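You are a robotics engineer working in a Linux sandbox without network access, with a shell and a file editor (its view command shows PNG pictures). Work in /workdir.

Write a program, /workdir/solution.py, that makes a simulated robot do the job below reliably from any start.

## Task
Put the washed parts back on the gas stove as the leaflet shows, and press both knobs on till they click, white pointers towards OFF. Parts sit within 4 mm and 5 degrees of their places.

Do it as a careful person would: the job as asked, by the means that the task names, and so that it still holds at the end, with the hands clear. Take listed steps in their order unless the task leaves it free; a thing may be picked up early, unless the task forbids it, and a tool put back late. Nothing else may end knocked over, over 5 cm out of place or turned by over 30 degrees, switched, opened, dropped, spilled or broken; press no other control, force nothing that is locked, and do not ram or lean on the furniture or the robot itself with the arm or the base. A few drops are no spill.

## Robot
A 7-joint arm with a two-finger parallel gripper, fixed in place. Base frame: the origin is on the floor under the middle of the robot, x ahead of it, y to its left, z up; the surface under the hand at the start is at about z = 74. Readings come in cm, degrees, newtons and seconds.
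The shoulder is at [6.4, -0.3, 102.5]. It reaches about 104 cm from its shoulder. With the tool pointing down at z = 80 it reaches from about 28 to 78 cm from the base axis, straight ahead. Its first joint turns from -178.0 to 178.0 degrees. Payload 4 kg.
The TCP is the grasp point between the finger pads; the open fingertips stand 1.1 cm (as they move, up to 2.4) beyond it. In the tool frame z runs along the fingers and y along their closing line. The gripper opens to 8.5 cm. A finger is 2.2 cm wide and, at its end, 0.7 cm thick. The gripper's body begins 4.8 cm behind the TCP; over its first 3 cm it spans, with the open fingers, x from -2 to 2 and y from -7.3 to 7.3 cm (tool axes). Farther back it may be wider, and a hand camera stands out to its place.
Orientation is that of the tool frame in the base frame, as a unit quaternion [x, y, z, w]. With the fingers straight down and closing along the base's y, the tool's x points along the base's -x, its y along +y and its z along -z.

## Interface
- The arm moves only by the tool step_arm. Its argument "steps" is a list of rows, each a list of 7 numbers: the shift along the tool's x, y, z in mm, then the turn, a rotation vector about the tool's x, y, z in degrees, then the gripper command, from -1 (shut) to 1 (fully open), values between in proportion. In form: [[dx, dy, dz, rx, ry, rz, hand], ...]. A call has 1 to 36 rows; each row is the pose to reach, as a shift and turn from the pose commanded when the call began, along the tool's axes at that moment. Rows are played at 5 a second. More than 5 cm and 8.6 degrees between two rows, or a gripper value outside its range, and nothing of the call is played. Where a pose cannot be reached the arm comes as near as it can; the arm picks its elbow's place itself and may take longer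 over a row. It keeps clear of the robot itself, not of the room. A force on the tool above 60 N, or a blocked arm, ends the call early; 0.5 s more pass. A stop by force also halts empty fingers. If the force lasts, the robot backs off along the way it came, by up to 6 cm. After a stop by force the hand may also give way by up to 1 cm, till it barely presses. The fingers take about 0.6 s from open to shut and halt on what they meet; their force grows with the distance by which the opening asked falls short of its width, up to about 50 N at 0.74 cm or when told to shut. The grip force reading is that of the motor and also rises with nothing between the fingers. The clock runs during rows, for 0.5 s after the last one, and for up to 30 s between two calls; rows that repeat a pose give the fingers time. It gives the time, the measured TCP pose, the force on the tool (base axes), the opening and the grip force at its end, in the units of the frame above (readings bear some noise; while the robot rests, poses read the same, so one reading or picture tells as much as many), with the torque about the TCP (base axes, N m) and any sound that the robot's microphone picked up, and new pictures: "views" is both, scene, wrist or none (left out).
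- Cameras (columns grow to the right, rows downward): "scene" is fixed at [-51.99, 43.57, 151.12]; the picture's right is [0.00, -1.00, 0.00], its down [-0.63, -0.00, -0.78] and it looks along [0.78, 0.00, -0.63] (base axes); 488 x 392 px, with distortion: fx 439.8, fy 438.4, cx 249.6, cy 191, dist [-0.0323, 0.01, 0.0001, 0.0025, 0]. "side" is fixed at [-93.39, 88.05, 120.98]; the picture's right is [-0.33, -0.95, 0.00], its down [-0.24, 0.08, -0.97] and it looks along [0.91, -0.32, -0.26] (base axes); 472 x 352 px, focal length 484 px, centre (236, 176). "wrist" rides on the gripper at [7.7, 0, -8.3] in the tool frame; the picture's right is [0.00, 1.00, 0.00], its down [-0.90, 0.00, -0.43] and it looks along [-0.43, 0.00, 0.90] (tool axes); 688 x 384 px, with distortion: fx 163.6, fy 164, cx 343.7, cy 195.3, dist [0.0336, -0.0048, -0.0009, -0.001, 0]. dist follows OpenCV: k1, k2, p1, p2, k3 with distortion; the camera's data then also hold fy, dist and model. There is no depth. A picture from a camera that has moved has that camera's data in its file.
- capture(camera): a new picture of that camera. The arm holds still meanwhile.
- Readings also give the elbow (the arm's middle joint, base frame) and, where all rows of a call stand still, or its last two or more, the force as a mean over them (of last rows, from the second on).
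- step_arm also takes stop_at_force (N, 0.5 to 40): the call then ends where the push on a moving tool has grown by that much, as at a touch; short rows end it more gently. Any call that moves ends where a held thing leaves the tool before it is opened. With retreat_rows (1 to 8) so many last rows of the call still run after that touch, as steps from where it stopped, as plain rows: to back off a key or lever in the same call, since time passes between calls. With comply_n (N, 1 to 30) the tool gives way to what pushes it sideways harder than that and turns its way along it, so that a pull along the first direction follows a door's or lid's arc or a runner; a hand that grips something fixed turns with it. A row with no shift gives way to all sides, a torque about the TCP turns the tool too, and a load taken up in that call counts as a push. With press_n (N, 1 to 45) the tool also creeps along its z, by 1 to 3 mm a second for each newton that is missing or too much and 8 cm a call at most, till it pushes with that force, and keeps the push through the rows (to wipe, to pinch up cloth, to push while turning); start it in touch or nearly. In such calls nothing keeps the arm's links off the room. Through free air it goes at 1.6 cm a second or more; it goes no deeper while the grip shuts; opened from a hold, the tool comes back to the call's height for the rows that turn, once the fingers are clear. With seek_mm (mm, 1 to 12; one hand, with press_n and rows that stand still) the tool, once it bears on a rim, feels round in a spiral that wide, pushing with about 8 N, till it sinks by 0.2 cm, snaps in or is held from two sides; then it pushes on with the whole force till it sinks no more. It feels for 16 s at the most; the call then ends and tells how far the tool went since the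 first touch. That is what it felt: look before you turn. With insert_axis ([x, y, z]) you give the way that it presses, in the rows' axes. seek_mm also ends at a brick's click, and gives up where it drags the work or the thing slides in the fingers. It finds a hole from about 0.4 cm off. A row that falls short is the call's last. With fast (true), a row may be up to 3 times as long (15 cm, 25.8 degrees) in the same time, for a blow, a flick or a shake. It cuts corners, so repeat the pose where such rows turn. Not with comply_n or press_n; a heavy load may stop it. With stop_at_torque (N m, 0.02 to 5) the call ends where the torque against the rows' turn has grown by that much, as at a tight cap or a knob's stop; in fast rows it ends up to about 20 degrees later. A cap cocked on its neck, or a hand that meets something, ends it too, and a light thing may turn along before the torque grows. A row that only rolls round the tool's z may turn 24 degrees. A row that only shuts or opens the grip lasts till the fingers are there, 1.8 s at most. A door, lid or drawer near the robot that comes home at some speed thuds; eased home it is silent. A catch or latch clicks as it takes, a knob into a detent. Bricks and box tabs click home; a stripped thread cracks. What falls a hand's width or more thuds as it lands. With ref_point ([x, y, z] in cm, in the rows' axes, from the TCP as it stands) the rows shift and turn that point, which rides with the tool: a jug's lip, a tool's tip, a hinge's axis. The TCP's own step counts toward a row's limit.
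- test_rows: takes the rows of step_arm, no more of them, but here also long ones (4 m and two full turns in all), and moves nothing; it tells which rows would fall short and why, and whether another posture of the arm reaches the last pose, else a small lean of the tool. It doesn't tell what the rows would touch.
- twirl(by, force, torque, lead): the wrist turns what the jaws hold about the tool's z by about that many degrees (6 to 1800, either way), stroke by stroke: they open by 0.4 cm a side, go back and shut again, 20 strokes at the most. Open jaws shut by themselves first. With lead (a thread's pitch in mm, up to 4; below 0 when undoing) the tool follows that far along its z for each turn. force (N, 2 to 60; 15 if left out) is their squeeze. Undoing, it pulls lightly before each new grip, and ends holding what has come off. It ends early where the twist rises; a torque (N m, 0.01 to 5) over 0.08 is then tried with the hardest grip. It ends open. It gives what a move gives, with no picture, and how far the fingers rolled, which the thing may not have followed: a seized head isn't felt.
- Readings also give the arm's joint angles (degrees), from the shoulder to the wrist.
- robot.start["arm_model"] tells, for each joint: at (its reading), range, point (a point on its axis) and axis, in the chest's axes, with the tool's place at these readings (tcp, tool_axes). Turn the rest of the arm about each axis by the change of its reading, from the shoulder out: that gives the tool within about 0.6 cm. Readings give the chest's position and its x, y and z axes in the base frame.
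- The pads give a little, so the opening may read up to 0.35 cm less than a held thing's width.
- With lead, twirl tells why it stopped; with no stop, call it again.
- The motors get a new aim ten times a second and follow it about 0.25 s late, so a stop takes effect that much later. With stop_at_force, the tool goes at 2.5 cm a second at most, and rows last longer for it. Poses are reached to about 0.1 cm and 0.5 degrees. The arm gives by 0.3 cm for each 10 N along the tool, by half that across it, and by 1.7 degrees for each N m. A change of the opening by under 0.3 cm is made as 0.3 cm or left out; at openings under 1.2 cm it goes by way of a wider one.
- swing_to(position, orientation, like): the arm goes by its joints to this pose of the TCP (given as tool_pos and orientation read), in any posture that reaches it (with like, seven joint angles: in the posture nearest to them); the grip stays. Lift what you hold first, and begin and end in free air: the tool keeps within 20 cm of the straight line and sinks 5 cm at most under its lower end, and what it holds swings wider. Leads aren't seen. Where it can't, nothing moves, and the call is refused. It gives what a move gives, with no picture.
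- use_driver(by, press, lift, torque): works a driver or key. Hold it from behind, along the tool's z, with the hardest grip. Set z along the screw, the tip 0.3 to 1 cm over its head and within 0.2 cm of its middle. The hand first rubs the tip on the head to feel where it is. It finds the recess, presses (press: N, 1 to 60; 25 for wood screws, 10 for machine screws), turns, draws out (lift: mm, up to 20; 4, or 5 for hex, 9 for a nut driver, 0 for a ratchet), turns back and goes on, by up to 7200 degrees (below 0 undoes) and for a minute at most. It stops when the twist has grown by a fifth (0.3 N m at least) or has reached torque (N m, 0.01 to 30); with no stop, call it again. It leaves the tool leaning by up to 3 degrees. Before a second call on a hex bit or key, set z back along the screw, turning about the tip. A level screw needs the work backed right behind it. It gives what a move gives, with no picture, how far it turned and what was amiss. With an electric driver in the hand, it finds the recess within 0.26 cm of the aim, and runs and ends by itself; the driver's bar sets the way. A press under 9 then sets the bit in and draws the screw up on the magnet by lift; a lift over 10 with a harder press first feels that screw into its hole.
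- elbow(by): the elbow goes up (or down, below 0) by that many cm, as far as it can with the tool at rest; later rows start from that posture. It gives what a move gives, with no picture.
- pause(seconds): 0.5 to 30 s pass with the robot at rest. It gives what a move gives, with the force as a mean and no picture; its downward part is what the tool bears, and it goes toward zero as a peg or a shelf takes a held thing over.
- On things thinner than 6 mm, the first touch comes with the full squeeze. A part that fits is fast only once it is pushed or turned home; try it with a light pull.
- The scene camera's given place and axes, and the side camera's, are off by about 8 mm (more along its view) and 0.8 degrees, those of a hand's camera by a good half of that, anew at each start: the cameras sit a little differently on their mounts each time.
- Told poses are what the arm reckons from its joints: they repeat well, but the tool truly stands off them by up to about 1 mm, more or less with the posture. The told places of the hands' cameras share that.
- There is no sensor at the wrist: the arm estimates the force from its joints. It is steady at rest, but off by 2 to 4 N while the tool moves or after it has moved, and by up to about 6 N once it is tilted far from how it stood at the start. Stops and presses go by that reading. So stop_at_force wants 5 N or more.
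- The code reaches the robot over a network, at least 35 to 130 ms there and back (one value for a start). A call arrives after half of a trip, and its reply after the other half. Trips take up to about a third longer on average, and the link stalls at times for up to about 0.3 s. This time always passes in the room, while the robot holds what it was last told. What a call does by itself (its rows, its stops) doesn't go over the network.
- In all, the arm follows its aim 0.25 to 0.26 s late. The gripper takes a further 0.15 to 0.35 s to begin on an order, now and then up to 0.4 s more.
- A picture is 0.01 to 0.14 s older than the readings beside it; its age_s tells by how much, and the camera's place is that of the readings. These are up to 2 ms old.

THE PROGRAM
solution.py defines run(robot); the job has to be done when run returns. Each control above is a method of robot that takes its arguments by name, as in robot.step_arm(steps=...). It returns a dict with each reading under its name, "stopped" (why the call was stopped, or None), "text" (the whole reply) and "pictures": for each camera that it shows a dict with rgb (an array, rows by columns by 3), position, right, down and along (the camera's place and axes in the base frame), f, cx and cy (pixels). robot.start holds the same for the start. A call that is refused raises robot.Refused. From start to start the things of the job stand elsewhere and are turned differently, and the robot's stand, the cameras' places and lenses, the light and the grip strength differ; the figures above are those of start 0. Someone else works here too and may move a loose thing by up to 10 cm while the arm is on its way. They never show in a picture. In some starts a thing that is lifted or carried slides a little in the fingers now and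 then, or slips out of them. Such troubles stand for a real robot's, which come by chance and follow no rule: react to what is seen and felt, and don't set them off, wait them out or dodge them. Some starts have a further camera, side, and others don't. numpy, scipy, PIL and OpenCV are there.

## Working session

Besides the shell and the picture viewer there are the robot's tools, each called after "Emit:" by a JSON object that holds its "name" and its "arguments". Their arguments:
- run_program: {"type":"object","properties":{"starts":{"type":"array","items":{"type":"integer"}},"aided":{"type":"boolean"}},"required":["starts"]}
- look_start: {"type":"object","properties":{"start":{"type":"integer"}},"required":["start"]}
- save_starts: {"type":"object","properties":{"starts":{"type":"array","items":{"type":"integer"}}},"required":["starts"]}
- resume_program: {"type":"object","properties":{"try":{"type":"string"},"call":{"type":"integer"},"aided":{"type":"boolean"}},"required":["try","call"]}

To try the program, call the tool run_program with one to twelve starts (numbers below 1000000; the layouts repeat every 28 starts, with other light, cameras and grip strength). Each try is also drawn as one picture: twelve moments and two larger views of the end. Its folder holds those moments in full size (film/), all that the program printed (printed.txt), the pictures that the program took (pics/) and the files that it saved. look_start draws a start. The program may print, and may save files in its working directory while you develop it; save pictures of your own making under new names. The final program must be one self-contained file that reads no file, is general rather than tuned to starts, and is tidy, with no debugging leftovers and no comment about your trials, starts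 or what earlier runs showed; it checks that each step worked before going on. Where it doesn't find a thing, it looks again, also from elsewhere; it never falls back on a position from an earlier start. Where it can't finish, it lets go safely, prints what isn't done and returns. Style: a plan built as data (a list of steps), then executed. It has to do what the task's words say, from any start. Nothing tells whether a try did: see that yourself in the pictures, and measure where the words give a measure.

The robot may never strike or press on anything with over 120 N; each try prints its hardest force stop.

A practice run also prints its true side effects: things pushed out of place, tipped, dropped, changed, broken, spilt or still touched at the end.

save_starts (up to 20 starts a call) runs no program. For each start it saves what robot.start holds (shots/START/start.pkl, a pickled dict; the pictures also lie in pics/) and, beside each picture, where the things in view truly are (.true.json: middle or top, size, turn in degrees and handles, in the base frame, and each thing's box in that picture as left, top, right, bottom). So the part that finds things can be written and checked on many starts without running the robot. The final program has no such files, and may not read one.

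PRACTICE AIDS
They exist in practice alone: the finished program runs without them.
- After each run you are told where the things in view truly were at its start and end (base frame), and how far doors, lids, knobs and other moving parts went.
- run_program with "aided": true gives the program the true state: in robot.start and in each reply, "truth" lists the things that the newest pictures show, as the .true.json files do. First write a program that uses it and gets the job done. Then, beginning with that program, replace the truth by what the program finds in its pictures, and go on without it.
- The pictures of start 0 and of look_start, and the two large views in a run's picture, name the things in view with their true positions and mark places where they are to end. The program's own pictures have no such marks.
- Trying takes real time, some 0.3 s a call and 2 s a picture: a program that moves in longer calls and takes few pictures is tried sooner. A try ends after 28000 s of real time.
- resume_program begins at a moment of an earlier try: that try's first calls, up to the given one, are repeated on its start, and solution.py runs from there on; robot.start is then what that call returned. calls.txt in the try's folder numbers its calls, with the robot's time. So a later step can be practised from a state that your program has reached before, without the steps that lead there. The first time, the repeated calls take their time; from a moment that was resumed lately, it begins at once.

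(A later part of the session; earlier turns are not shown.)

```bash
cd /workdir; cat src/b_vision.py
```

```text
# -------------------------------------------------------------------- vision

class View:
    """A picture with its camera. mount is how the camera truly sits, against how it is said to."""

    def __init__(self, picture, mount=np.zeros(6), tool=None, opening=8.5):
        self.picture, self.tool = picture, tool
        self.rgb = picture["rgb"].astype(np.float32)
        self.grey = self.rgb.mean(2)
        u, _, v = np.linalg.svd(np.stack([picture[k] for k in ("right", "down", "along")], 1))
        self.said = Pose(picture["position"], u @ v)
        self.remount(mount)
        self.free = np.zeros(self.grey.shape, np.float32)
        self.free[2:-2, 2:-2] = 1
        self._slopes = {}
        if tool is not None:
            for piece in hand_pieces(opening):
                self.free = self.without(tool(piece), 2 if mount.any() else 9)

    def remount(self, mount):
        self.camera = self.said * Pose(mount[:3], turn(mount[3:]))

    def without(self, corners, margin):
        """The mask of usable pixels, less those that a convex body covers."""
        points = (corners[:, None] + (corners[None] - corners[:, None]) * np.linspace(0, 1, 9)[:, None, None, None])
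        points = points.reshape(-1, 3)
        points = points[self.camera.local(points)[:, 2] > 0.3]
        mask = self.free.copy()
        if len(points):
            hull = cv2.convexHull(self.project(points).clip(-3000, 3000).astype(np.int32))
            cv2.fillConvexPoly(mask, hull, 0)
            cv2.polylines(mask, [hull], True, 0, 2 * margin)
        return mask

    def project(self, points):
        c = self.picture
        q = self.camera.local(points)
        depth = np.maximum(q[..., 2], 1e-3)
        x, y = q[..., 0] / depth, q[..., 1] / depth
        k1, k2, p1, p2, k3 = c.get("dist", np.zeros(5))
        r = np.minimum(x * x + y * y, 7)
        gain = 1 + r * (k1 + r * (k2 + r * k3))
        return np.stack([c["cx"] + c["f"] * (x * gain + 2 * p1 * x * y + p2 * (r + 2 * x * x)),
                         c["cy"] + c.get("fy", c["f"]) * (y * gain + p1 * (r + 2 * y * y) + 2 * p2 * x * y)], -1)

    def at(self, image, points):
        """The image's values where these points appear; zero outside it."""
        pixels = self.project(points).clip(-9, 9999).astype(np.float32)
        values = cv2.remap(image, pixels.reshape(-1, pixels.shape[-2], 2), None, cv2.INTER_LINEAR)
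        return values.reshape(pixels.shape[:-1] + image.shape[2:])

    def slopes(self, blur):
        """Edge strength and direction (as a doubled angle), scaled by the strongest edge nearby."""
        if blur not in self._slopes:
            smooth = cv2.GaussianBlur(np.sqrt(self.rgb + 10), (0, 0), blur)
            gx, gy = cv2.Scharr(smooth, -1, 1, 0) / 32, cv2.Scharr(smooth, -1, 0, 1) / 32
            size = np.sqrt((gx * gx + gy * gy).mean(2)) + 1e-6
            scale = cv2.GaussianBlur(cv2.dilate(size, np.ones((7, 7))), (0, 0), 1.5) + 0.12 / blur
            field = np.dstack([size * size, (gx * gx - gy * gy).mean(2), 2 * (gx * gy).mean(2)])
            self._slopes[blur] = field * (self.free / size / scale)[..., None]
        return self._slopes[blur]


def grid(centre, half, cell):
    steps = np.arange(-round(half / cell), round(half / cell) + 1) * cell
    return centre + steps[None, :, None] * X + steps[:, None, None] * Y


def peak(scores):
    return np.unravel_index(np.argmax(scores), scores.shape)


def band_mean(image, inner, outer, cell):
    offsets = grid(np.zeros(3), outer + cell, cell)
    r = apart(offsets, np.zeros(3))
    kernel = np.clip((outer - r) / cell + 0.5, 0, 1) * (np.clip((r - inner) / cell + 0.5, 0, 1) if inner else 1)
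    return cv2.filter2D(image, -1, (kernel / kernel.sum()).astype(np.float32))


def ramp(value, bad, good):
    return np.clip((value - bad) / (good - bad), 0, 1)


def guess_stove(views):
    """The likeliest pose of the stove: a dark oblong on a light ground, its front towards the robot."""
    places = grid(np.array([*SHOULDER[:2], COUNTER_GUESS + STOVE_HEIGHT]), 130, 1.0)
    dark = np.zeros(places.shape[:2], np.float32)
    for view in views:
        seen = view.at(view.free, places)
        ratio = view.at(view.grey, places) / np.percentile(view.grey, 85)
        dark += seen * (2 * ramp(ratio, 0.6, 0.35) - 1) / len(views)
    offsets, distance = grid(np.zeros(3), 34, 1.0), apart(places, SHOULDER)
    best = (-np.inf, None)
    for yaw in range(0, 180, 2):
        outside = (np.abs(offsets @ turn(UP, yaw))[..., :2] - GLASS_HALF).max(-1)
        inner, border = (outside < 0) * (1.0 + 2 * (outside > -3)), (outside > 0) & (outside < 3)
        scores = cv2.filter2D(dark, -1, (inner / inner.sum() - border / border.sum()).astype(np.float32))
        scores[(distance < 35) | (distance > 95)] = -9
        if scores.max() > best[0]:
            middle = places[peak(scores)]
            facing = heading(yaw + 90) @ (middle - SHOULDER) > 0
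            best = (scores.max(), flat(middle, yaw if facing else yaw + 180) * Pose(-GLASS_MIDDLE))
    return best[1]


def find_stub(view, centre, inner, outer, reach):
    """Where a stub's bright rim lies, within reach of centre and at that height, or None."""
    cell, half = 0.05, outer + 0.6
    if view.at(view.free, centre + outer * heading(np.arange(0, 360, 15))).min() < 1:
        return None
    r = apart(grid(centre, half, cell), centre)
    template = cv2.GaussianBlur(((r > inner) & (r < outer)).astype(np.float32), (0, 0), 1.5)
    scores = cv2.matchTemplate(view.at(view.grey, grid(centre, half + reach, cell)), template, cv2.TM_CCOEFF_NORMED)
    if scores.max() < 0.6:
        return None
    centre = centre + cell * (np.array([*peak(scores)[::-1], 0]) - (X + Y) * (len(scores) - 1) / 2)
    rays, steps = heading(np.arange(0, 360, 7.5)), np.arange(-0.3, 0.301, 0.02)
    for _ in range(3):
        rows, misses = [], []
        for radius, sign in ((inner, 1), (outer, -1)):
            rise = sign * np.gradient(view.at(view.grey, centre + rays[:, None] * (radius + steps)[:, None]), axis=1)
            weight = np.maximum(rise - 0.5 * rise.max(1, keepdims=True), 0) + 1e-9
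            rows.append(np.c_[rays[:, :2], np.full(len(rays), sign), np.ones(len(rays))])
            misses.append(weight @ steps / weight.sum(1))
        rows, misses = np.vstack(rows), np.concatenate(misses)
        shift = least_squares(lambda x: rows @ x - misses, np.zeros(4), loss="soft_l1", f_scale=0.03).x
        centre = centre + [shift[0], shift[1], 0]
    return centre


def calibrate(views, stove):
    """Finds the camera's mount and the stove's pose from many views of the stubs."""
    def residuals(x):
        for view in views:
            view.remount(x[:6])
        pose = flat(x[6:9], x[9])
        return np.concatenate([view.project(pose(stub)) - pixel for view, stub, pixel in seen] + [x[:6] * 0.3])

    x = np.r_[np.zeros(6), stove.p, stove.yaw]
    for reach in (2.0, 0.8, 0.5):
        seen = []
        for view in views:
            for stub, inner, outer in STUBS:
                centre = find_stub(view, flat(x[6:9], x[9])(stub), inner, outer, reach)
                if centre is not None:
                    seen.append((view, stub, view.project(centre)))
        if len(seen) < 10:
            raise Trouble("the burner stubs showed in too few pictures")
        x = least_squares(residuals, x, loss="soft_l1", f_scale=0.3).x
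        error = np.percentile(np.abs(residuals(x)), 80)
    if error > 0.8:
        raise Trouble("the pictures of the burner stubs disagree")
    return x[:6], flat(x[6:9], x[9])


def edge_scores(view, points, tangents, blur):
    """For each edge point, how well an edge of the picture runs through it."""
    direction = unit(view.project(points + 0.02 * tangents) - view.project(points) + 1e-9)
    size, cos2, sin2 = np.moveaxis(view.at(view.slopes(blur), points), -1, 0)
    u, v = direction[..., 0], direction[..., 1]
    across = -(cos2 * (u * u - v * v) + sin2 * 2 * u * v)
    return 0.75 * across + 0.25 * size


def shown_edges(view, shape, pose):
    """A part's edge points that the picture shows, in the part's frame; none if it shows too few."""
    points, tangents = shape.edges_from(pose.local(view.camera.p))
    usable = view.at(view.free, pose(points)) > 0.5
    usable &= usable.mean() > 0.3
    return points[usable], tangents[usable]


def evidence(views, shape, pose):
    """How much the pictures speak for a pose: each stretch of edge counts once, for it or against it."""
    total = 0.0
    for view in views:
        points, tangents = shown_edges(view, shape, pose)
        if len(points):
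            pixels = view.project(pose(points))
            crowd = np.exp(-((pixels[:, None] - pixels) ** 2).sum(-1) / 12).sum(1)
            total += ((edge_scores(view, pose(points), tangents @ pose.R.T, 0.7) - 0.25) / crowd).sum()
    return total


def fit(views, shape, pose, spread, axes=np.eye(3), pivot=None):
    """Moves a part's pose till its edges lie on those of the pictures, and tells how well they do.

    spread is how far it may plausibly shift along and turn about the axes."""
    spread, rng = np.array(spread, float), np.random.default_rng(0)
    pivot = pose(shape.middle) if pivot is None else pivot
    mean, root, best = np.zeros(6), np.eye(6), pose
    for blur in (2.0, 2.0, 1.2, 1.2, 1.2, 0.7, 0.7, 0.7, 0.7, 0.7):
        tries = mean + rng.normal(size=(50 * np.count_nonzero(spread), 6)) @ root
        turns = Rotation.from_rotvec(-(tries * spread)[:, 3:] @ axes.T, degrees=True).as_matrix()
        places = (pivot + (tries * spread)[:, :3] @ axes.T)[:, None]
        scores = []
        for view in views:
            points, tangents = shown_edges(view, shape, best)
            if len(points):
                scores.append(edge_scores(view, (pose(points) - pivot) @ turns + places, tangents @ pose.R.T @ turns, blur))
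        if not scores:
            return pose, 0.0
        scores = np.hstack(scores).mean(1) - 0.002 * (tries[:, spread > 0] ** 2).sum(1)
        top = tries[np.argsort(-scores)[:len(tries) // 10]]
        mean = top.mean(0)
        root = np.linalg.cholesky(1.5 * np.cov(top.T) + 0.1 * root.T @ root).T
        spin = turn(axes @ (mean * spread)[3:])
        best = Pose(pivot + spin @ (pose.p - pivot) + axes @ (mean * spread)[:3], spin @ pose.R)
    return best, float(scores.max())


def pointer_angle(view, shape, pose):
    """The angle of a knob's white pointer in the knob's frame, and how much it stands out."""
    angles = np.arange(0, 360, 3.0)
    spokes = heading(angles)[:, None] * np.linspace(0.4, 1.2, 9)[:, None] + UP * shape.height
    light = view.at(view.grey, pose(spokes)).mean(1)
    light = sum(np.roll(light, k) for k in range(-2, 3))
    return angles[np.argmax(light)], light.max() / (np.median(light) + 1)


def measure(view, shape, centre, slack=0.3):
    """The pose of a part that stands upright near centre, and the score of the match."""
    pose, spin = flat(centre), 0
    if shape.kind == "support":
        options = [flat(centre, yaw) for yaw in range(0, 90, 3)]
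        edges = [shape.edges_from(option.local(view.camera.p)) for option in options]
        scores = [edge_scores(view, option(p), t @ option.R.T, 2.0).mean() for option, (p, t) in zip(options, edges)]
        pose, spin = options[np.argmax(scores)], 2
    if shape.kind == "knob":
        pose = fit([view], shape, pose, (slack, slack, 0, 0, 0, 0))[0]
        angle, contrast = pointer_angle(view, shape, pose)
        if contrast < 1.25:
            return pose, 0.0
        pose, spin, slack = flat(pose.p, angle), 5, 0.08
    return fit([view], shape, pose, (slack, slack, 0, 0, 0, spin))


# A sighting's score is about 1 for a clear match, and counts from MATCH up.
Sighting = namedtuple("Sighting", "shape pose score")
GOOD_SCORE = {"tray": 0.5, "cup": 0.48, "ring": 0.58, "cap": 0.8, "support": 0.62, "knob": 0.58}
MATCH = 0.65


def scan(view, floor, free):
    """The parts that stand on the level floor below the camera, best match first."""
    height = view.camera.p[2] - floor
    cell = np.clip(height / 170, 0.12, 0.25)
    places = grid(np.array([*view.camera.p[:2], floor]), min(1.1 * height + 8, 42), cell)
    layers, found = {}, []

    def layer(z):
        z = round(z * 2) / 2
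        if z not in layers:
            rgb = view.at(view.rgb, places + z * UP)
            smooth = cv2.GaussianBlur(np.sqrt(rgb + 10), (0, 0), 1.0)
            gx, gy = cv2.Scharr(smooth, -1, 1, 0) / 32, cv2.Scharr(smooth, -1, 0, 1) / 32
            seen = view.at(free, places + z * UP)
            gain = seen / ((gx * gx + gy * gy).mean(2) + 0.07 ** 2)
            layers[z] = (gain * (gx * gx - gy * gy).mean(2), gain * 2 * (gx * gy).mean(2), seen,
                         rgb.mean(2) + 1, (rgb[..., 0] - rgb[..., 2]) / (rgb[..., 0] + rgb[..., 2] + 10))
        return layers[z]

    def rim_score(r, z):
        offsets = grid(np.zeros(3), r + 2 * cell, cell)
        angle = 2 * np.arctan2(offsets[..., 1], offsets[..., 0])
        kernel = np.maximum(1 - np.abs(apart(offsets, np.zeros(3)) - r) / cell, 0)
        return sum(cv2.filter2D(field, -1, (kernel * wave(angle) / kernel.sum()).astype(np.float32))
                   for field, wave in zip(layer(z), (np.cos, np.sin)))

    for shape in SHAPES.values():
        rims = shape.section[TOP_RIMS[shape.kind]]
        (outer, z), inner = rims[0], rims[-1][0]
        _, _, seen, grey, yellow = layer(z)
        if shape.kind in ("cap", "knob"):
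            inner = 0
        shade = band_mean(grey, inner, outer - 0.1, cell) / band_mean(grey, outer + 0.6, outer + 1.4, cell)
        brass = ramp(band_mean(yellow, inner, outer - 0.1, cell), 0.17, 0.27)
        if shape.kind == "ring":
            colour = brass
        elif shape.kind in ("tray", "cup"):
            colour = (1 - brass) * ramp(shade, 0.45, 0.6)
        else:
            colour = (1 - brass) * ramp(shade, 0.9, 0.7)
        scores = np.mean([rim_score(*rim) for rim in rims], 0) * colour
        scores *= (band_mean(seen, 0, outer, cell) > 0.75) & (apart(places, view.camera.p) < 1.1 * height)
        for _ in range(3):
            index = peak(scores)
            if scores[index] < 0.3:
                break
            pose, score = measure(view, shape, places[index])
            found.append(Sighting(shape, pose, score * colour[index] / GOOD_SCORE[shape.kind]))
            scores[apart(places, places[index]) < shape.radius] = 0
    kept = []
    for new in sorted(found, key=lambda s: -s.score):
        if new.score > MATCH and not any(overlap(new, old) for old in kept):
            kept.append(new)
    return kept


def overlap(a, b):
    """Whether two sightings claim the same spot. A small thing may lie inside a tray or a support."""
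    small, large = sorted((a.shape.radius, b.shape.radius))
    return apart(a.pose.p, b.pose.p) < 0.7 * (small + large)
```

```bash
cd /workdir; cat src/c_arm.py
```

```text
# -------------------------------------------------------------------- motion

NEAREST, FARTHEST = 26.5, 72.6


def wrist_of(tool):
    return tool.p - HAND * tool.R[:, 2] - SHOULDER


def reach_to(wrist):
    """The shoulder and elbow angles that put the wrist there, elbow up, and the forearm's axes."""
    d = np.clip(np.linalg.norm(wrist), 15, UPPER_ARM + FOREARM - 0.01)
    j1 = bearing(wrist)
    at_shoulder = np.arccos((UPPER_ARM ** 2 + d * d - FOREARM ** 2) / (2 * UPPER_ARM * d))
    j2 = 90 - np.degrees(np.arcsin(unit(wrist)[2]) + at_shoulder)
    j4 = 180 - np.degrees(np.arccos((UPPER_ARM ** 2 + FOREARM ** 2 - d * d) / (2 * UPPER_ARM * FOREARM)))
    return j1, j2, j4, turn(UP, j1) @ turn(Y, j2 + j4)


def posture(tool):
    """The seven joint angles for a tool pose."""
    j1, j2, j4, forearm = reach_to(wrist_of(tool))
    axes = forearm.T @ tool.R
    j5 = -bearing(axes[:, 2])
    j5 = wrap(j5 + 180) if abs(j5) > 110 else j5
    axes = turn(UP, j5) @ axes
    j6, j7 = np.degrees(np.arctan2((axes[0, 2], axes[1, 0]), (axes[2, 2], -axes[1, 1])))
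    return np.array([j1, j2, 0, j4, j5, j6, j7])


def reachable(tool, spare=0.0):
    if not NEAREST + spare - 0.01 <= np.linalg.norm(wrist_of(tool)) <= FARTHEST - spare + 0.01:
        return False
    joints = np.abs(posture(tool))
    return joints[4] < 100 and joints[5] < 110 and joints[6] < 160 - 10 * spare


def within_reach(tool):
    """The pose, moved level towards or away from the shoulder as far as the arm's reach asks."""
    wrist = wrist_of(tool)
    length = np.clip(np.linalg.norm(wrist), NEAREST, FARTHEST)
    return tool + heading(bearing(wrist)) * (np.sqrt(max(length ** 2 - wrist[2] ** 2, 0)) - np.hypot(*wrist[:2]))


def straight(a, b, stride=2.0):
    """The poses after a on the straight way to b."""
    spin = rotvec(b.R @ a.R.T)
    n = int(max(np.linalg.norm(b.p - a.p) / stride, np.linalg.norm(spin) / 7.5)) + 1
    return [Pose(a.p + (b.p - a.p) * t, turn(spin, t) @ a.R) for t in np.arange(1, n + 1) / n]


def arc(a, b, stride=3.5):
    """The poses after a on the way round the shoulder to b. The wrist's joints turn evenly, clear of their stops."""
    def numbers(tool):
        j1, j2, _, j4, j5, j6, j7 = posture(tool)
        return np.array([j1, np.hypot(*wrist_of(tool)[:2]), tool.p[2], j5, j2 + j4 + j6, j7])

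    def between(t):
        angle, radius, z, j5, pitch, j7 = first + (last - first) * t
        axes = a.R if t < 0.5 else b.R
        for _ in range(4):
            wrist = radius * heading(angle) + UP * (z - HAND * axes[2, 2] - SHOULDER[2])
            _, j2, j4, forearm = reach_to(wrist)
            axes = forearm @ turn(UP, -j5) @ turn(Y, pitch - j2 - j4) @ turn(UP, 180 - j7)
        return within_reach(Pose(SHOULDER + wrist + HAND * axes[:, 2], axes))

    first, last = numbers(a), numbers(b)
    n = int(np.linalg.norm(b.p - a.p) / stride + np.abs(last - first)[3:].max() / 20) + 1
    poses = [a] + [between(t) for t in np.arange(1, n) / n] + [b]
    return [pose for u, v in zip(poses, poses[1:]) for pose in straight(u, v, 1.3 * stride)]


class Arm:
    """The robot's controls, in absolute poses."""

    def __init__(self, robot):
        self.robot, self.mount, self.hand, self.heard = robot, np.zeros(6), 1.0, ""
        self._note(robot.start)

    def _note(self, reply):
        self.reply = reply
        self.tool = Pose(reply["tool_pos"], Rotation.from_quat(reply["orientation"]).as_matrix())
        self.opening = reply["gripper_width"]
        self.heard += str(reply.get("heard", ""))

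    def follow(self, poses, **options):
        """Moves through the poses; tells whether the arm got to the last one unhindered."""
        while poses:
            batch, poses = poses[:36], poses[36:]
            steps = [[*(10 * self.tool.local(pose.p)), *rotvec(self.tool.R.T @ pose.R), self.hand] for pose in batch]
            self._note(self.robot.step_arm(steps=np.array(steps).tolist(), views="none", **options))
            if self.reply["stopped"] or np.linalg.norm(self.tool.p - batch[-1].p) > 1.5:
                return False
        return True

    def move(self, poses, **options):
        if not self.follow(poses + poses[-1:], **options):
            raise Trouble("the arm was held up on its way")

    def line(self, goal, stride=2.0, **options):
        self.move(straight(self.tool, goal, stride), **options)

    def settle(self, goal):
        """Takes out what a move has left of its error."""
        for _ in range(3):
            if np.linalg.norm(self.tool.p - goal.p) < 0.04 and np.linalg.norm(rotvec(goal.R @ self.tool.R.T)) < 0.3:
                break
            self.line(goal)

    def swing(self, goal):
        """Goes to a pose in free air, in the elbow-up posture."""
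        try:
            self._note(self.robot.swing_to(position=goal.p.tolist(), like=posture(goal).tolist(),
                                           orientation=Rotation.from_matrix(goal.R).as_quat().tolist()))
        except self.robot.Refused:
            self.move(arc(self.tool, goal))

    def straighten(self):
        """Brings the joints back to the posture that moves are planned for."""
        if abs(self.reply["joint angles"][2]) > 15:
            self._note(self.robot.elbow(by=10))
        if np.abs(self.reply["joint angles"] - posture(self.tool))[[2, 4]].max() > 60:
            here = self.tool
            self.line(within_reach(here + UP * max(SHOULDER[2] - here.p[2], 0)))
            self.swing(self.tool)
            self.line(here)

    def set_opening(self, opening):
        """Sets the opening that the fingers take with the next move."""
        self.hand = float(np.clip(2 * opening / OPEN - 1, -1, 1))

    def grip(self, opening):
        self.set_opening(opening)
        self.follow([self.tool])

    def look(self):
        reply = self.robot.capture(camera="wrist")
        return View(reply["pictures"]["wrist"], self.mount, self.tool, self.opening)
```

```bash
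cd /workdir; cat src/d_plan.py
```

```text
# ------------------------------------------------------ clearance and grasps

def hand_points(opening):
    pieces = hand_pieces(opening) + WRIST_PIECES
    return np.vstack([((p[:, None] + p[None]) / 2)[np.triu_indices(len(p))] for p in pieces])


def outline_points(shape):
    circle = shape.radius * heading(np.arange(0, 360, 20))
    return np.vstack([circle, circle / 2, circle + UP * shape.height])


class Room:
    """What the hand has to keep clear of."""

    def __init__(self, stove):
        self.stove, self.counter = stove, stove.p[2] - STOVE_HEIGHT
        self.loose, self.fitted = [], []
        self.top = stove(GLASS_MIDDLE + box_corners((-25, 25), (-13.5, 13.5), (0,)))[:, :2]

    def extend_top(self):
        """Where a part lies, there is counter."""
        rims = [s.pose.p + s.shape.radius * heading(np.arange(0, 360, 45)) for s in self.loose if s.score > 0.8]
        self.top = cv2.convexHull(np.vstack([self.top] + [rim[:, :2] for rim in rims]).astype(np.float32))[:, 0]

    def free_spots(self, radius, except_at):
        """Places on the counter with room for a part of that radius, the roomiest first."""
        spots = []
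        for spot in self.stove(grid(-STOVE_HEIGHT * UP, 60, 3.0)).reshape(-1, 3):
            inside = cv2.pointPolygonTest(self.top.astype(np.float32), tuple(spot[:2]), True)
            if inside > radius and spot[2] < self.stove.p[2] and 35 < apart(spot, SHOULDER) < 80:
                space = min([inside + 1, np.linalg.norm(self.beyond_glass(spot))]
                            + [apart(spot, p) - r for p, r, _ in self.posts() if apart(p, except_at) > 1])
                spots.append((space, spot))
        return [spot for space, spot in sorted(spots, key=lambda s: -s[0]) if space > radius + 2][:30]

    def posts(self):
        """Parts, stubs and spindles as upright cylinders: middle, radius, top."""
        posts = [(s.pose.p, s.shape.radius, s.pose.p[2] + s.shape.height) for s in self.loose + self.fitted]
        posts += [(self.stove(stub), outer + 0.2, self.stove(stub)[2]) for stub, _, outer in STUBS]
        return posts + [(self.stove(step.seat), 0.5, self.stove.p[2] + SPINDLE_TOP)
                        for step in PLAN if step.part == "knob"]

    def clearance(self, points, except_at=None, floor=True):
        """The least distance of the points from anything but what stands at except_at."""
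        points = np.reshape(points, (-1, 3))

        def outside(level, above):
            return np.where((level > 0) & (above > 0), np.hypot(level, above), np.maximum(level, above)).min()

        local = self.stove.local(points)
        on_stove = except_at is not None and self.on_glass(except_at)
        leaflet = (15 + 0.5 * (points[:, 2] - self.counter).clip(0, 27) - local[:, 1])
        gaps = [outside(np.maximum(np.abs(local[:, 0]) - 30, leaflet), points[:, 2] - self.counter - 28)]
        lift = 0 if floor else 0.6
        gaps.append(points[:, 2].min() - self.counter + lift)
        gaps.append(outside(np.linalg.norm(self.beyond_glass(points), axis=1), local[:, 2] + (lift if on_stove else 0)))
        for middle, radius, top in self.posts():
            if except_at is None or apart(middle, except_at) > 1.0:
                gaps.append(outside(apart(points, middle) - radius, points[:, 2] - top))
        return min(gaps)

    def beyond_glass(self, points):
        return (np.abs(self.stove.local(points) - GLASS_MIDDLE)[..., :2] - GLASS_HALF).clip(0)

    def on_glass(self, point):
        return not self.beyond_glass(point).any()

    def route(self, start, goal, body, stride):
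        """A way up, across and down again, as low as leaves the body (tool frame points) clear of things."""
        def raised(pose, z):
            return within_reach(pose + UP * max(z - pose.p[2], 0))

        for z in min(start.p[2], goal.p[2]) + np.arange(0, 36, 1.5):
            a, b = raised(start, z), raised(goal, z)
            across = arc(a, b, stride)
            if self.clearance([pose(body) for pose in across]) > 1.5:
                up = [raised(pose, 0) for pose in straight(start, start + UP * (a.p - start.p)[2], 2.5)]
                down = [raised(pose, 0) for pose in straight(goal + UP * (b.p - goal.p)[2], goal, 2.5)]
                return up + across + down
        raise Trouble("there is no clear way for the hand")


# For each kind of part: the width that is pinched, the opening to come in with, the height of the
# fingertips over the part's underside, and how far over its seat it may first meet something.
Handling = namedtuple("Handling", "width opening tip entry")
TRAY_WALL_SLOPE = 17.5
BACK_OFF = 4.0


def handling(shape):
    across = 2 * shape.radius
    return {"tray": Handling(0.25, 1.7, 0.7, 1.8),
            "cup": Handling(across, across + 1.1, 0.9, 0.9),
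            "ring": Handling(across, across + 1.1, 0.5, 0.6),
            "cap": Handling(across, across + 1.1, 0.62, 0.6),
            "support": Handling(0.4, 2.4, 5.2, 1.6),
            "knob": Handling(3.25, 4.7, 0.55, 1.2)}[shape.kind]


def grasps(shape):
    """The ways to hold a part, as (cost, tool pose in the part's frame)."""
    h = handling(shape)
    options = []

    def add(cost, tip, axes):
        options.append((cost, Pose(tip - fingertip(h.width) * axes[:, 2], axes)))

    if shape.kind == "tray":
        for angle in range(0, 360, 15):
            for side in (-1, 1):
                axes = turn(heading(angle + 90), TRAY_WALL_SLOPE) @ pointing_down(angle + 90 * side)
                add(0, (shape.radius - 0.35) * heading(angle) + h.tip * UP, axes)
    elif shape.kind == "support":
        for angle in range(0, 360, 90):
            for lean in range(0, 61, 10):
                for side in (0, 180):
                    for r, cost in ((2.7, 0), (1.2, 1.0)):
                        tip = (shape.radius - r) * heading(angle) + 0.4 * np.sin(np.radians(lean)) * heading(angle + side)
                        add(cost + lean / 10, tip + h.tip * UP, pointing_down(angle + side, lean))
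    else:
        for angle in range(0, 360, 10):
            for lean in (0, 8, 16, 24, 32, 40, -8, -16):
                slant = np.sin(np.radians(lean))
                tip = np.clip(1.5 * slant, -0.5, 0.5) * heading(angle) + (h.tip + 0.9 * abs(slant)) * UP
                add(abs(lean) / 4, tip, pointing_down(angle, lean))
    return options


def backed_off(tool, by=BACK_OFF):
    return tool + tool.R[:, 2] * -by


def grasp_cost(room, shape, part, grasp, rise):
    """How awkward it is for the hand to be at a part in that grasp and to lift it; infinite if it can't."""
    tool = part * grasp
    if not all(reachable(pose, 0.4) for pose in (tool, backed_off(tool), tool + UP * rise)):
        return np.inf
    body = hand_points(handling(shape).opening)
    gap = room.clearance([backed_off(tool, by)(body) for by in (0, 1.5, 3)], part.p, floor=False)
    joints = np.abs(posture(tool))
    strain = (joints[4] / 50) ** 2 + 2 * ramp(joints[5], 25, 10) + (joints[6] / 110) ** 2
    return np.inf if gap < 0.1 else 12 * max(0.8 - gap, 0) + strain


def seat_turns(shape, seat):
    """The poses in which a part counts as lying on a seat."""
    return [seat * flat((0, 0, 0), yaw) for yaw in range(0, 360, shape.period or 15)]


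def choose_grasp(room, shape, part, goals, rise):
    """The best (grasp, goal) for taking a part to one of the goal poses, or None."""
    best = (np.inf, None)
    for cost, grasp in sorted(grasps(shape), key=lambda option: option[0]):
        if cost >= best[0]:
            break
        cost += grasp_cost(room, shape, part, grasp, 2.5)
        if cost < best[0]:
            usable = [goal for goal in goals if reachable(goal * grasp + UP * rise, 0.4)]
            for goal in sorted(usable, key=lambda g: np.abs(posture(g * grasp))[[4, 6]] @ (2, 1))[:3]:
                total = cost + grasp_cost(room, shape, goal, grasp, rise)
                if total < best[0]:
                    best = (total, (grasp, goal))
    return best[1]


# A part on its edge falls upright from under the first tilt, and stays on its side at the second.
BALANCE = {"tray": (70, None), "cup": (70, None), "ring": (75, None), "cap": (75, None),
           "support": (40, None), "knob": (40, 96)}


def pinches(shape):
    """Where a part can be pinched from any side: the place and the closing line, in its frame."""
    across = heading(np.arange(0, 360, 10))
    waist = {"cup": 1.65, "ring": 0.9, "cap": 1.0, "knob": 1.25}[shape.kind]
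    return [(waist * UP, line) for line in across]


def leaning_grasps(shape, part):
    """The grasps of a part in any attitude, as (lean, tool pose in the part's frame)."""
    h, floor = handling(shape), part(shape.points)[:, 2].min()
    fingers = np.vstack(hand_pieces(h.width)[1::3])
    for place, line in pinches(shape):
        y = part.R @ line
        if abs(y[2]) < 0.3:
            x = unit(np.cross(y, -UP))
            for lean in range(-50, 66, 5):
                axes = np.c_[x, y, np.cross(x, y)] @ turn(Y, lean)
                tool = Pose(part(place) + (0.7 - fingertip(h.width)) * axes[:, 2], axes)
                lift = max(floor + 0.2 - tool(fingers)[:, 2].min(), 0)
                if lift < 1.1:
                    yield lean, part.inverse() * (tool + UP * lift)


def choose_turn(room, shape, part):
    """A grasp, and a pose on the counter, that bring a fallen part nearer to upright; or None."""
    (topple, side), picks = BALANCE[shape.kind], {}
    for lean, grasp in leaning_grasps(shape, part):
        cost = grasp_cost(room, shape, part, grasp, 2.5)
        if cost < 12:
            picks.setdefault(lean, []).append((cost + abs(lean) / 40, grasp))
    body, options = hand_points(handling(shape).opening), []
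    for cost, grasp in (pick for group in picks.values() for pick in sorted(group, key=lambda g: g[0])[:4]):
        for lean in range(-60, 71, 5):
            rest = shape.resting(pointing_down(0, lean) @ grasp.R.T, np.zeros(3))
            if (rest * grasp)(body)[:, 2].min() < 0.3:
                continue
            if rest.tilt <= topple + 1:
                options.append((cost + abs(lean) / 40 + rest.tilt / 8, grasp, rest))
            elif side and part.tilt > side + 30 and abs(rest.tilt - side) < 3:
                options.append((cost + abs(lean) / 40 + 20, grasp, rest))
            elif abs(rest.tilt - part.tilt) < 3:
                options.append((cost + abs(lean) / 40 + 40, grasp, rest))
    spots = room.free_spots(shape.radius + 1, part.p)
    for _, grasp, rest in sorted(options, key=lambda option: option[0]):
        for spot in spots:
            goals = [flat(spot, bearing(spot - SHOULDER) + yaw) * rest for yaw in range(0, 360, 20)]
            goals = [goal for goal in goals if reachable(goal * grasp, 0.4)]
            for goal in sorted(goals, key=lambda g: np.abs(posture(g * grasp))[[4, 6]] @ (2, 1))[:4]:
                if grasp_cost(room, shape, goal, grasp, 3) < 8:
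                    return grasp, goal
    return None


def viewpoint(target, height, lean=0):
    """A tool pose that puts the camera over a point, or as near to that as the arm reaches."""
    angle = bearing(target - SHOULDER)
    for short in (0, 3, 6, 9, 13, 18, 24):
        for more in (0, 10, 20, 30):
            for roll in (0, 50, -50, 90, -90):
                axes = turn(heading(angle + 90), -lean - more) @ pointing_down(angle + roll)
                tool = Pose(target + UP * height - short * heading(angle) - axes @ CAMERA_ON_TOOL, axes)
                if reachable(tool, 0.5):
                    return tool
    raise Trouble("a place that has to be looked at is out of reach")


def calibration_poses(stove):
    """Tool poses that show each stub to the camera from many sides."""
    attitudes = [(-130, 0, 0), (-70, 25, 0), (-30, 0, -20), (0, 30, 0), (30, 0, 20), (80, 10, 0), (130, 20, 0)]
    poses = []
    for (stub, _, _), order in zip(STUBS, (-1, 1)):
        angle = bearing(stove(stub) - SHOULDER)
        for roll, lean, side in attitudes[::order]:
            axes = turn(heading(angle + 90), -lean) @ turn(heading(angle), side) @ pointing_down(angle + roll)
            sight = axes @ (-0.15, 0, 1)
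            poses.append(within_reach(Pose(stove(stub) + sight * 16 / sight[2] - axes @ CAMERA_ON_TOOL, axes)))
    return poses
```

```bash
cd /workdir; cat src/e_job.py; cat dev/hook.py dev/lib.py dev/build.sh
```

```text
# ------------------------------------------------------------------- the job

SURVEY = [(-40, 2), (-42, -14), (0, -18), (42, -14), (40, 2)]


class Job:
    def __init__(self, robot):
        self.arm, self.start = Arm(robot), robot.start["pictures"]
        self.room = self.shape = self.held = None

    # Getting about and looking

    def travel(self, goal):
        arm = self.arm
        body = hand_points(max(arm.opening, (arm.hand + 1) * OPEN / 2))
        if self.held is not None:
            body = np.vstack([body, self.held(outline_points(self.shape))])
        arm.move(self.room.route(arm.tool, goal, body, 3.5 if self.held is None else 2.0))

    def find_stove(self):
        arm = self.arm
        scene = View(self.start["scene"])
        stove = guess_stove([scene, View(self.start["wrist"], tool=arm.tool)])
        angle = bearing(stove.p - SHOULDER)
        arm.swing(Pose(SHOULDER + 46 * heading(angle), pointing_down(angle)))
        for height in (30, 38, 24):
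            arm.move(arc(arm.tool, viewpoint(stove(GLASS_MIDDLE - 5 * Y), height)))
            stove, views = guess_stove([arm.look()]), []
            for pose in calibration_poses(stove):
                arm.move(arc(arm.tool, pose))
                views.append(arm.look())
            try:
                arm.mount, stove = calibrate(views, stove)
                self.room = Room(stove)
                return
            except Trouble:
                continue
        raise Trouble("the stove was not found")

    def inspect(self, point, height, lean=0):
        """Looks at the counter from over a point, and brings the list of loose parts up to date."""
        room = self.room
        self.travel(viewpoint(np.array([*point[:2], room.counter]), height, lean))
        self.arm.straighten()
        view = self.arm.look()
        free = view.without(room.stove(GLASS_MIDDLE + box_corners((-25, 25), (-13.5, 13.5), (0, -7))), 1)
        found = scan(view, room.counter, free)

        def outdated(old):
            plain = view.at(free, old.pose(outline_points(old.shape))).mean() > 0.9
            return ((plain and apart(old.pose.p, view.camera.p) < 0.7 * height)
                    or any(overlap(old, new) and new.score > old.score - 0.15 for new in found))

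        kept = [old for old in room.loose if not outdated(old)]
        room.loose = kept + [new for new in found if not any(overlap(old, new) for old in kept)]
        return found

    def survey(self):
        for x, y in SURVEY:
            self.inspect(self.room.stove((x, y, 0)), 36, 15 if y > 0 else 0)
        self.room.extend_top()

    def locate(self, shape, seat):
        """A fresh sighting of a loose part of that shape."""
        for _ in range(3):
            for _ in range(3):
                known = [s for s in self.room.loose if s.shape is shape]
                if not known:
                    break
                old = min(known, key=lambda s: apart(s.pose.p, seat.p) / 100 - min(s.score, 0.85))
                found = [s for s in self.inspect(old.pose.p, 18 + 1.5 * shape.radius) if s.shape is shape and apart(s.pose.p, old.pose.p) < 3]
                if found:
                    return found[0]
                self.room.loose = [s for s in self.room.loose if s is not old]
            self.survey()
        raise Trouble("it was not found")

    # Handling a part

    def take(self, shape, part, goals, rise):
        """Grasps and lifts a part; returns the goal that this grasp suits best."""
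        arm, h = self.arm, handling(shape)
        choice = choose_grasp(self.room, shape, part, goals, rise)
        if choice is None:
            raise Trouble("there is no way to grasp it")
        grasp, goal = choice
        arm.set_opening(h.opening)
        self.travel(backed_off(part * grasp))
        spin = 2 if shape.period else 0
        part, score = fit(arm.look(), shape, part, (0.2, 0.2, 0, 0, 0, spin))
        if score < MATCH * GOOD_SCORE[shape.kind]:
            raise Trouble("it is no longer where it was seen")
        arm.settle(backed_off(part * grasp))
        if not arm.follow(straight(arm.tool, part * grasp, 0.5) + [part * grasp], stop_at_force=9):
            raise Trouble("the fingers met something on their way down")
        arm.settle(part * grasp)
        arm.grip(0)
        if abs(arm.opening - h.width) > 0.45:
            raise Trouble("the fingers did not close on it")
        self.shape, self.held = shape, arm.tool.inverse() * part
        self.room.loose = [s for s in self.room.loose if apart(s.pose.p, part.p) > 1]
        arm.line(arm.tool + 2.5 * UP)
        self.measure_held()
        return goal

    def measure_held(self):
        view, tool = self.arm.look(), self.arm.tool
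        pivot = tool(UP * (fingertip(self.arm.opening) - 0.5))
        pose, score = fit(view, self.shape, tool * self.held, (0.15, 0.05, 0.15, 1, 3, 1), tool.R, pivot)
        self.held = tool.inverse() * pose

    def put(self, goal):
        arm, h = self.arm, handling(self.shape)
        hover = goal + UP * (h.entry + 1.0)
        self.travel(hover * self.held.inverse())
        self.measure_held()
        arm.settle((goal + UP * (h.entry + 0.4)) * self.held.inverse())
        arm.follow(straight(arm.tool, (goal + UP * -0.6) * self.held.inverse(), 0.15), stop_at_force=7)
        if self.shape.kind == "knob":
            arm.follow([arm.tool] * 10, press_n=30, seek_mm=3)
        arm.grip(h.opening)
        self.held = None
        self.room.fitted.append(Sighting(self.shape, goal, 1))
        arm.line(backed_off(arm.tool))
        fit(arm.look(), self.shape, goal, (0.2, 0.2, 0.2, 3, 3, 2))

    def do(self, step):
        shape, seat = SHAPES[step.part], self.room.stove * flat(step.seat, 90)
        for _ in range(3):
            try:
                part = self.locate(shape, seat).pose
                goal = self.take(shape, part, seat_turns(shape, seat), 7 if shape.kind == "support" else 3.5)
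                self.put(goal)
                return
            except Trouble as trouble:
                print(f"{step.title}: {trouble}")
                self.arm.grip(handling(shape).opening)
                self.held = None
                self.arm.line(backed_off(self.arm.tool))


def run(robot):
    job = Job(robot)
    job.find_stove()
    job.survey()
    for step in PLAN:
        job.do(step)
    job.travel(viewpoint(job.room.stove(GLASS_MIDDLE), 30))
    job.arm.look()


# ---- development hooks
import pickle, sys
np.set_printoptions(precision=2, suppress=True, linewidth=200)
_LOG = open('log.txt', 'w'); _print = print
def print(*a, **k):
    _print(*a, file=_LOG, flush=True)
    if sys._getframe(1).f_code.co_firstlineno < _HOOK: _print(*a)
_HOOK = sys._getframe().f_lineno
_N = [0]; _TRUTH = [None]; _JOB = [None]
def _short(n):
    w = n.split(); return 'knob' if w[-1] == 'knob' else w[0] + ' ' + w[-1]
def _look(self):
    reply = self.robot.capture(camera="wrist")
    _TRUTH[0] = reply.get('truth'); _N[0] += 1
    job = _JOB[0]; who = sys._getframe(1).f_code.co_name
    d = dict(pic=reply["pictures"]["wrist"], pos=self.reply['tool_pos'], q=self.reply['orientation'], truth=reply.get('truth'), w=self.opening,
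             mount=self.mount, who=who, shape=job.shape and job.shape.name, held=job.held and (job.held.p, job.held.R),
             stove=job.room and (job.room.stove.p, job.room.stove.yaw))
    pickle.dump(d, open(f'v{_N[0]:03d}_{who}.pkl', 'wb'))
    return View(reply["pictures"]["wrist"], self.mount, self.tool, self.opening)
Arm.look = _look
def _err(shape, pose):
    if not _TRUTH[0]: return ''
    c = pose(UP * shape.height / 2)
    ts = [t for t in _TRUTH[0] if _short(t['name']) == shape.name]
    if not ts: return 'no truth'
    t = min(ts, key=lambda t: np.linalg.norm(c - t['centre']))
    return f"err {c - t['centre']} tilt {pose.tilt:.1f}/{t.get('tilt')} yaw {wrap(pose.yaw - t['yaw'], shape.period) if shape.period else 0:.1f}"
_fit = fit
def fit(view, shape, pose, *a, **k):
    out = _fit(view, shape, pose, *a, **k)
    who = sys._getframe(1).f_code.co_name
    if who not in ('measure',):
        print(f"  v{_N[0]} {who} {shape.name} score {out[1]:.2f} moved {view.tool.R.T @ (out[0].p - pose.p)} {view.tool.R.T @ rotvec(out[0].R @ pose.R.T)} | before {_err(shape, pose)} | after {_err(shape, out[0])}")
    return out
_follow = Arm.follow
def follow(self, poses, **o):
    ok = _follow(self, poses, **o); r = self.reply
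    if not ok or o.get('press_n') or 'heard' in r:
        print(f"  follow {sys._getframe(1).f_code.co_name} {o} stopped={(r['stopped'] or '')[:70]} short {self.tool.p - poses[-1].p} F {r['force']} w {self.opening} t {r['time']}", {k: v for k, v in r.items() if not k.startswith(('stopped', 'joints')) and k not in ('stopped', 'text', 'time', 'tool_pos', 'orientation', 'force', 'ft_torque', 'gripper_width', 'grasp_force', 'joint angles', 'elbow', 'chest position', 'chest axes', 'pictures', 'truth')})
    return ok
Arm.follow = follow
_init = Job.__init__
def init(self, robot):
    _init(self, robot); _JOB[0] = self
Job.__init__ = init
_do = Job.do
def do(self, step):
    print(f"== {step.title} t={self.arm.reply['time']} joints {self.arm.reply['joint angles']}")
    return _do(self, step)
Job.do = do
_grip = Arm.grip
def grip(self, w):
    job = _JOB[0]
    if job.held is not None and w > 0:
        P = job.room.stove.inverse() * self.tool * job.held
        print(f"  release at {P.p} tilt {P.tilt:.1f} yaw {P.yaw:.1f}")
    _grip(self, w)
    if w == 0: print(f"  grip w {self.opening} f {self.reply['grasp_force']} tilt {self.tool.tilt:.0f}")
Arm.grip = grip
_fs = Job.find_stove
def fs(self):
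    _fs(self); S = self.room.stove
    print('mount', self.arm.mount, 'stove', S.p, round(S.yaw, 2), [(t['centre'], t['yaw']) for t in _TRUTH[0] or [] if t['name'] == 'gas stove'], S((0, -.93, 0)))
Job.find_stove = fs
_sv = Job.survey
def sv(self, *a, **k):
    out = _sv(self, *a, **k)
    print('survey', len(self.room.loose), [(s.shape.name, round(float(s.score), 2)) for s in self.room.loose])
    return out
Job.survey = sv
import glob,pickle,os,sys,time
src=''.join(open(f).read() for f in sorted(glob.glob('/workdir/src/*.py')))
exec(compile(src,'core','exec'))
from PIL import Image
np.set_printoptions(precision=2,suppress=True,linewidth=200)
def load(f,m=np.zeros(6)):
    d=pickle.load(open(f,'rb')); v=View(d['pic'],m,Pose(d['pos'],Rotation.from_quat(d['q']).as_matrix()),d['w']); v.d=d; return v
def short(n):
    w=n.split(); return 'knob' if w[-1]=='knob' else w[0]+' '+w[-1]
def true_stove(truth):
    st=[t for t in truth if t['name']=='gas stove'][0]; return flat([*st['centre'][:2],81.75],st['yaw'])*Pose([0,.93,0])
def draw(v,items,k=3):
    im=cv2.resize(v.rgb.astype(np.uint8),None,fx=k,fy=k,interpolation=cv2.INTER_CUBIC)
    cs,_=cv2.findContours(cv2.resize((v.free>.5).astype(np.uint8),None,fx=k,fy=k,interpolation=cv2.INTER_NEAREST),cv2.RETR_LIST,cv2.CHAIN_APPROX_SIMPLE); cv2.drawContours(im,cs,-1,(0,128,255),1)
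    for sh,pose in items:
        p,t=sh.edges_from(pose.local(v.camera.p))
        for u in (v.project(pose(p))+.5)*k-.5: cv2.circle(im,tuple(int(x) for x in np.round(u)),1,(255,0,0),-1)
    return im
def crop(v,sh,pose,size=320,k=4):
    im=draw(v,[(sh,pose)],k); u=v.project(pose(sh.points))*k; c=(u.min(0)+u.max(0))/2; h=int((u.max(0)-u.min(0)).max()*.65)+10
    return cv2.resize(cv2.getRectSubPix(im,(2*h,2*h),tuple(float(x) for x in c)),(size,size),interpolation=cv2.INTER_AREA)
def sheet(ims,cols,out='/workdir/pics/a.png'):
    ims=list(ims)+[ims[0]*0]*(-len(ims)%cols)
    Image.fromarray(np.vstack([np.hstack(ims[i:i+cols]) for i in range(0,len(ims),cols)])).save(out)
def loadv(f):
    d=pickle.load(open(f,'rb')); v=View(d['pic'],d['mount'],Pose(d['pos'],Rotation.from_quat(d['q']).as_matrix()),d['w']); v.d=d
    v.held=d['held'] and Pose(*d['held']); v.stove=d['stove'] and flat(*d['stove']); v.shape=d['shape'] and SHAPES[d['shape']]; return v
def vfile(run,n): return glob.glob(f'/workdir/runs/{run}/v{n:03d}_*.pkl')[0]
#!/bin/bash
cd /workdir
cat src/*.py > solution.py
[ "$1" = final ] || cat dev/hook.py >> solution.py
python3 -c "import ast;ast.parse(open('/workdir/solution.py').read())" && wc -l solution.py
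```

```bash
cd /workdir; ls runs; ls runs/009_start6 | head -100; cat dev/exp_flip.py; cat dev/track.py dev/slides.py
```

```text
002_start1
004_start22
005_start4
006_start4
007_start0
007_start15
007_start22
008_start4
009_start0
009_start1
009_start2
009_start3
009_start5
009_start6
010_start4
011_start4
calls.txt
film
film.png
log.txt
pics
printed.txt
solution.py
v001_find_stove.pkl
v002_find_stove.pkl
v003_find_stove.pkl
v004_find_stove.pkl
v005_find_stove.pkl
v006_find_stove.pkl
v007_find_stove.pkl
v008_find_stove.pkl
v009_find_stove.pkl
v010_find_stove.pkl
v011_find_stove.pkl
v012_find_stove.pkl
v013_find_stove.pkl
v014_find_stove.pkl
v015_find_stove.pkl
v016_inspect.pkl
v017_inspect.pkl
v018_inspect.pkl
v019_inspect.pkl
v020_inspect.pkl
v021_inspect.pkl
v022_take.pkl
v023_measure_held.pkl
v024_measure_held.pkl
v025_put.pkl
v026_inspect.pkl
v027_take.pkl
v028_measure_held.pkl
v029_inspect.pkl
v030_inspect.pkl
v031_inspect.pkl
v032_inspect.pkl
v033_inspect.pkl
v034_inspect.pkl
v035_take.pkl
v036_measure_held.pkl
v037_measure_held.pkl
v038_put.pkl
v039_inspect.pkl
v040_take.pkl
v041_measure_held.pkl
v042_measure_held.pkl
v043_put.pkl
v044_inspect.pkl
v045_take.pkl
v046_inspect.pkl
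v047_inspect.pkl
v048_inspect.pkl
v049_inspect.pkl
v050_inspect.pkl
v051_inspect.pkl
v052_take.pkl
v053_measure_held.pkl
v054_inspect.pkl
v055_inspect.pkl
v056_inspect.pkl
v057_inspect.pkl
v058_inspect.pkl
v059_inspect.pkl
v060_inspect.pkl
v061_inspect.pkl
v062_inspect.pkl
v063_inspect.pkl
v064_inspect.pkl
v065_inspect.pkl
v066_inspect.pkl
v067_take.pkl
v068_inspect.pkl
v069_take.pkl
v070_measure_held.pkl
v071_inspect.pkl
v072_inspect.pkl
v073_inspect.pkl
v074_inspect.pkl
v075_inspect.pkl
v076_inspect.pkl
v077_take.pkl
v078_measure_held.pkl
v079_measure_held.pkl
v080_put.pkl
v081_inspect.pkl
v082_take.pkl
v083_measure_held.pkl
v084_measure_held.pkl
v085_put.pkl
v086_inspect.pkl
v087_take.pkl
v088_measure_held.pkl
v089_measure_held.pkl
v090_put.pkl
v091_inspect.pkl
v092_take.pkl
v093_measure_held.pkl

def _t(name, near):
    ts=[t for t in _TRUTH[0] if _short(t['name'])==name]
    return min(ts,key=lambda t:np.linalg.norm(near-t['centre'])) if ts else None
def flip(job, shape, part):
    arm, room, h = job.arm, job.room, handling(shape)
    c = choose_turn(room, shape, part)
    if c is None: print('no turn'); return None
    grasp, goal = c
    print('turn', shape.name, round(part.tilt), round(goal.tilt), posture(part*grasp).round(), posture(goal*grasp).round())
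    arm.set_opening(h.opening)
    job.travel(backed_off(part*grasp)); arm.settle(backed_off(part*grasp)); arm.look()
    print('  joints', arm.reply['joint angles'])
    arm.follow(straight(arm.tool, part*grasp, 0.5)+[part*grasp], stop_at_force=9)
    arm.grip(0); job.shape, job.held = shape, arm.tool.inverse()*part
    room.loose = [s for s in room.loose if apart(s.pose.p, part.p) > 2]
    arm.line(arm.tool+2.5*UP); arm.look()
    job.travel((goal+UP*1.5)*job.held.inverse()); arm.look()
    print('  joints', arm.reply['joint angles'])
    arm.follow(straight(arm.tool, (goal+UP*-0.6)*job.held.inverse(), 0.15), stop_at_force=6); arm.look()
    arm.grip(min(8.5, h.width+3)); job.held=None
    arm.line(backed_off(arm.tool, 6))
    return goal
def photos(job, shape, p):
    p=np.array([p[0],p[1],job.room.counter]); a=bearing(p-SHOULDER)
    job.travel(viewpoint(p, 24)); job.arm.straighten(); job.arm.look()
    _TRUTH[0]=job.arm.robot.capture(camera='scene')['truth']+_TRUTH[0]; t=_t(shape.name,p); print('  now', t and (t['centre'], t['tilt']), 'from', p)
    if t is None: t=dict(centre=p,tilt=-1)
    _print('PHOTO',_N[0],shape.name,t,file=_LOG)
    p=np.array([*t['centre'][:2],job.room.counter])
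    for d in (heading(a+90)*7, heading(a)*6, heading(a-90)*7):
        job.travel(viewpoint(p+d, 18)); job.arm.look()
    return t
def run(robot):
    job = Job(robot); job.find_stove(); job.survey()
    for step in PLAN[:2]: job.do(step)
    for name in ('large cup','small cup','large ring','small ring','large cap','small cap','knob'):
      try:
        shape=SHAPES[name]; part=job.locate(shape, job.room.stove).pose
        zc=pinches(shape)[0][0][2]
        part=part*Pose((0,0,2*zc),turn(X,180))
        job.arm.straighten()
        for k in range(4 if name=='knob' else 2):
            goal=flip(job,shape,part)
            if goal is None: break
            t=photos(job,shape,goal(shape.middle))
            if t is None: break
            spot=np.array([*t['centre'][:2],job.room.counter])
            if t['tilt']==-1: t['tilt']=[180,0][k] if name!='knob' else [96,180,96,0][k]
            if t['tilt']>170: part=shape.resting(turn(X,180),spot)
            elif t['tilt']<5: job.room.loose.append(Sighting(shape,flat(spot),1)); break
            else: part=shape.resting(goal.R,spot)
      except Trouble as e:
        print('trouble',e); job.arm.grip(8.5); job.held=None
import sys,glob,pickle,numpy as np
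run=sys.argv[1]; last={}
for f in sorted(glob.glob(f'/workdir/runs/{run}/v*.pkl')):
    d=pickle.load(open(f,'rb'))
    for t in d['truth'] or []:
        n=t['name']
        if len(sys.argv)>2 and not any(a in n for a in sys.argv[2:]): continue
        key=(n,tuple(t['centre']),t.get('tilt'))
        old=last.setdefault(n,[])
        if not any(np.linalg.norm(np.array(o[1])-key[1])<0.35 and abs((o[2] or 0)-(key[2] or 0))<3 for o in old):
            if old and not (n=='stove knob' and len(old)<2): print(f.split('/')[-1],n,t['centre'],'tilt',t.get('tilt'),'yaw',t['yaw'])
            old.append(key)
exec(open('/workdir/dev/lib.py').read())
for run in sys.argv[1:]:
  for r in sorted(glob.glob(f'runs/{run}*')):
    prev=None; out=[]
    for f in sorted(glob.glob(r+'/v*.pkl')):
        if 'measure_held' not in f: prev=None; continue
        d=pickle.load(open(f,'rb')); T=Pose(d['pos'],Rotation.from_quat(d['q']).as_matrix())
        ts=[t for t in d['truth'] if short(t['name'])==d['shape']]
        if not ts: continue
        t=min(ts,key=lambda t:np.linalg.norm(T.p-t['centre'])); c=T.local(t['centre'])
        if prev is None:
            prev=Pose(*d['held'])(UP*SHAPES[d['shape']].height/2)
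        if np.linalg.norm(c-prev)>0.22: out.append(f"{f.split('/')[-1][:4]} {d['shape']} {c-prev} tilt {t['tilt']}")
        prev=c
    print(r,out)
```

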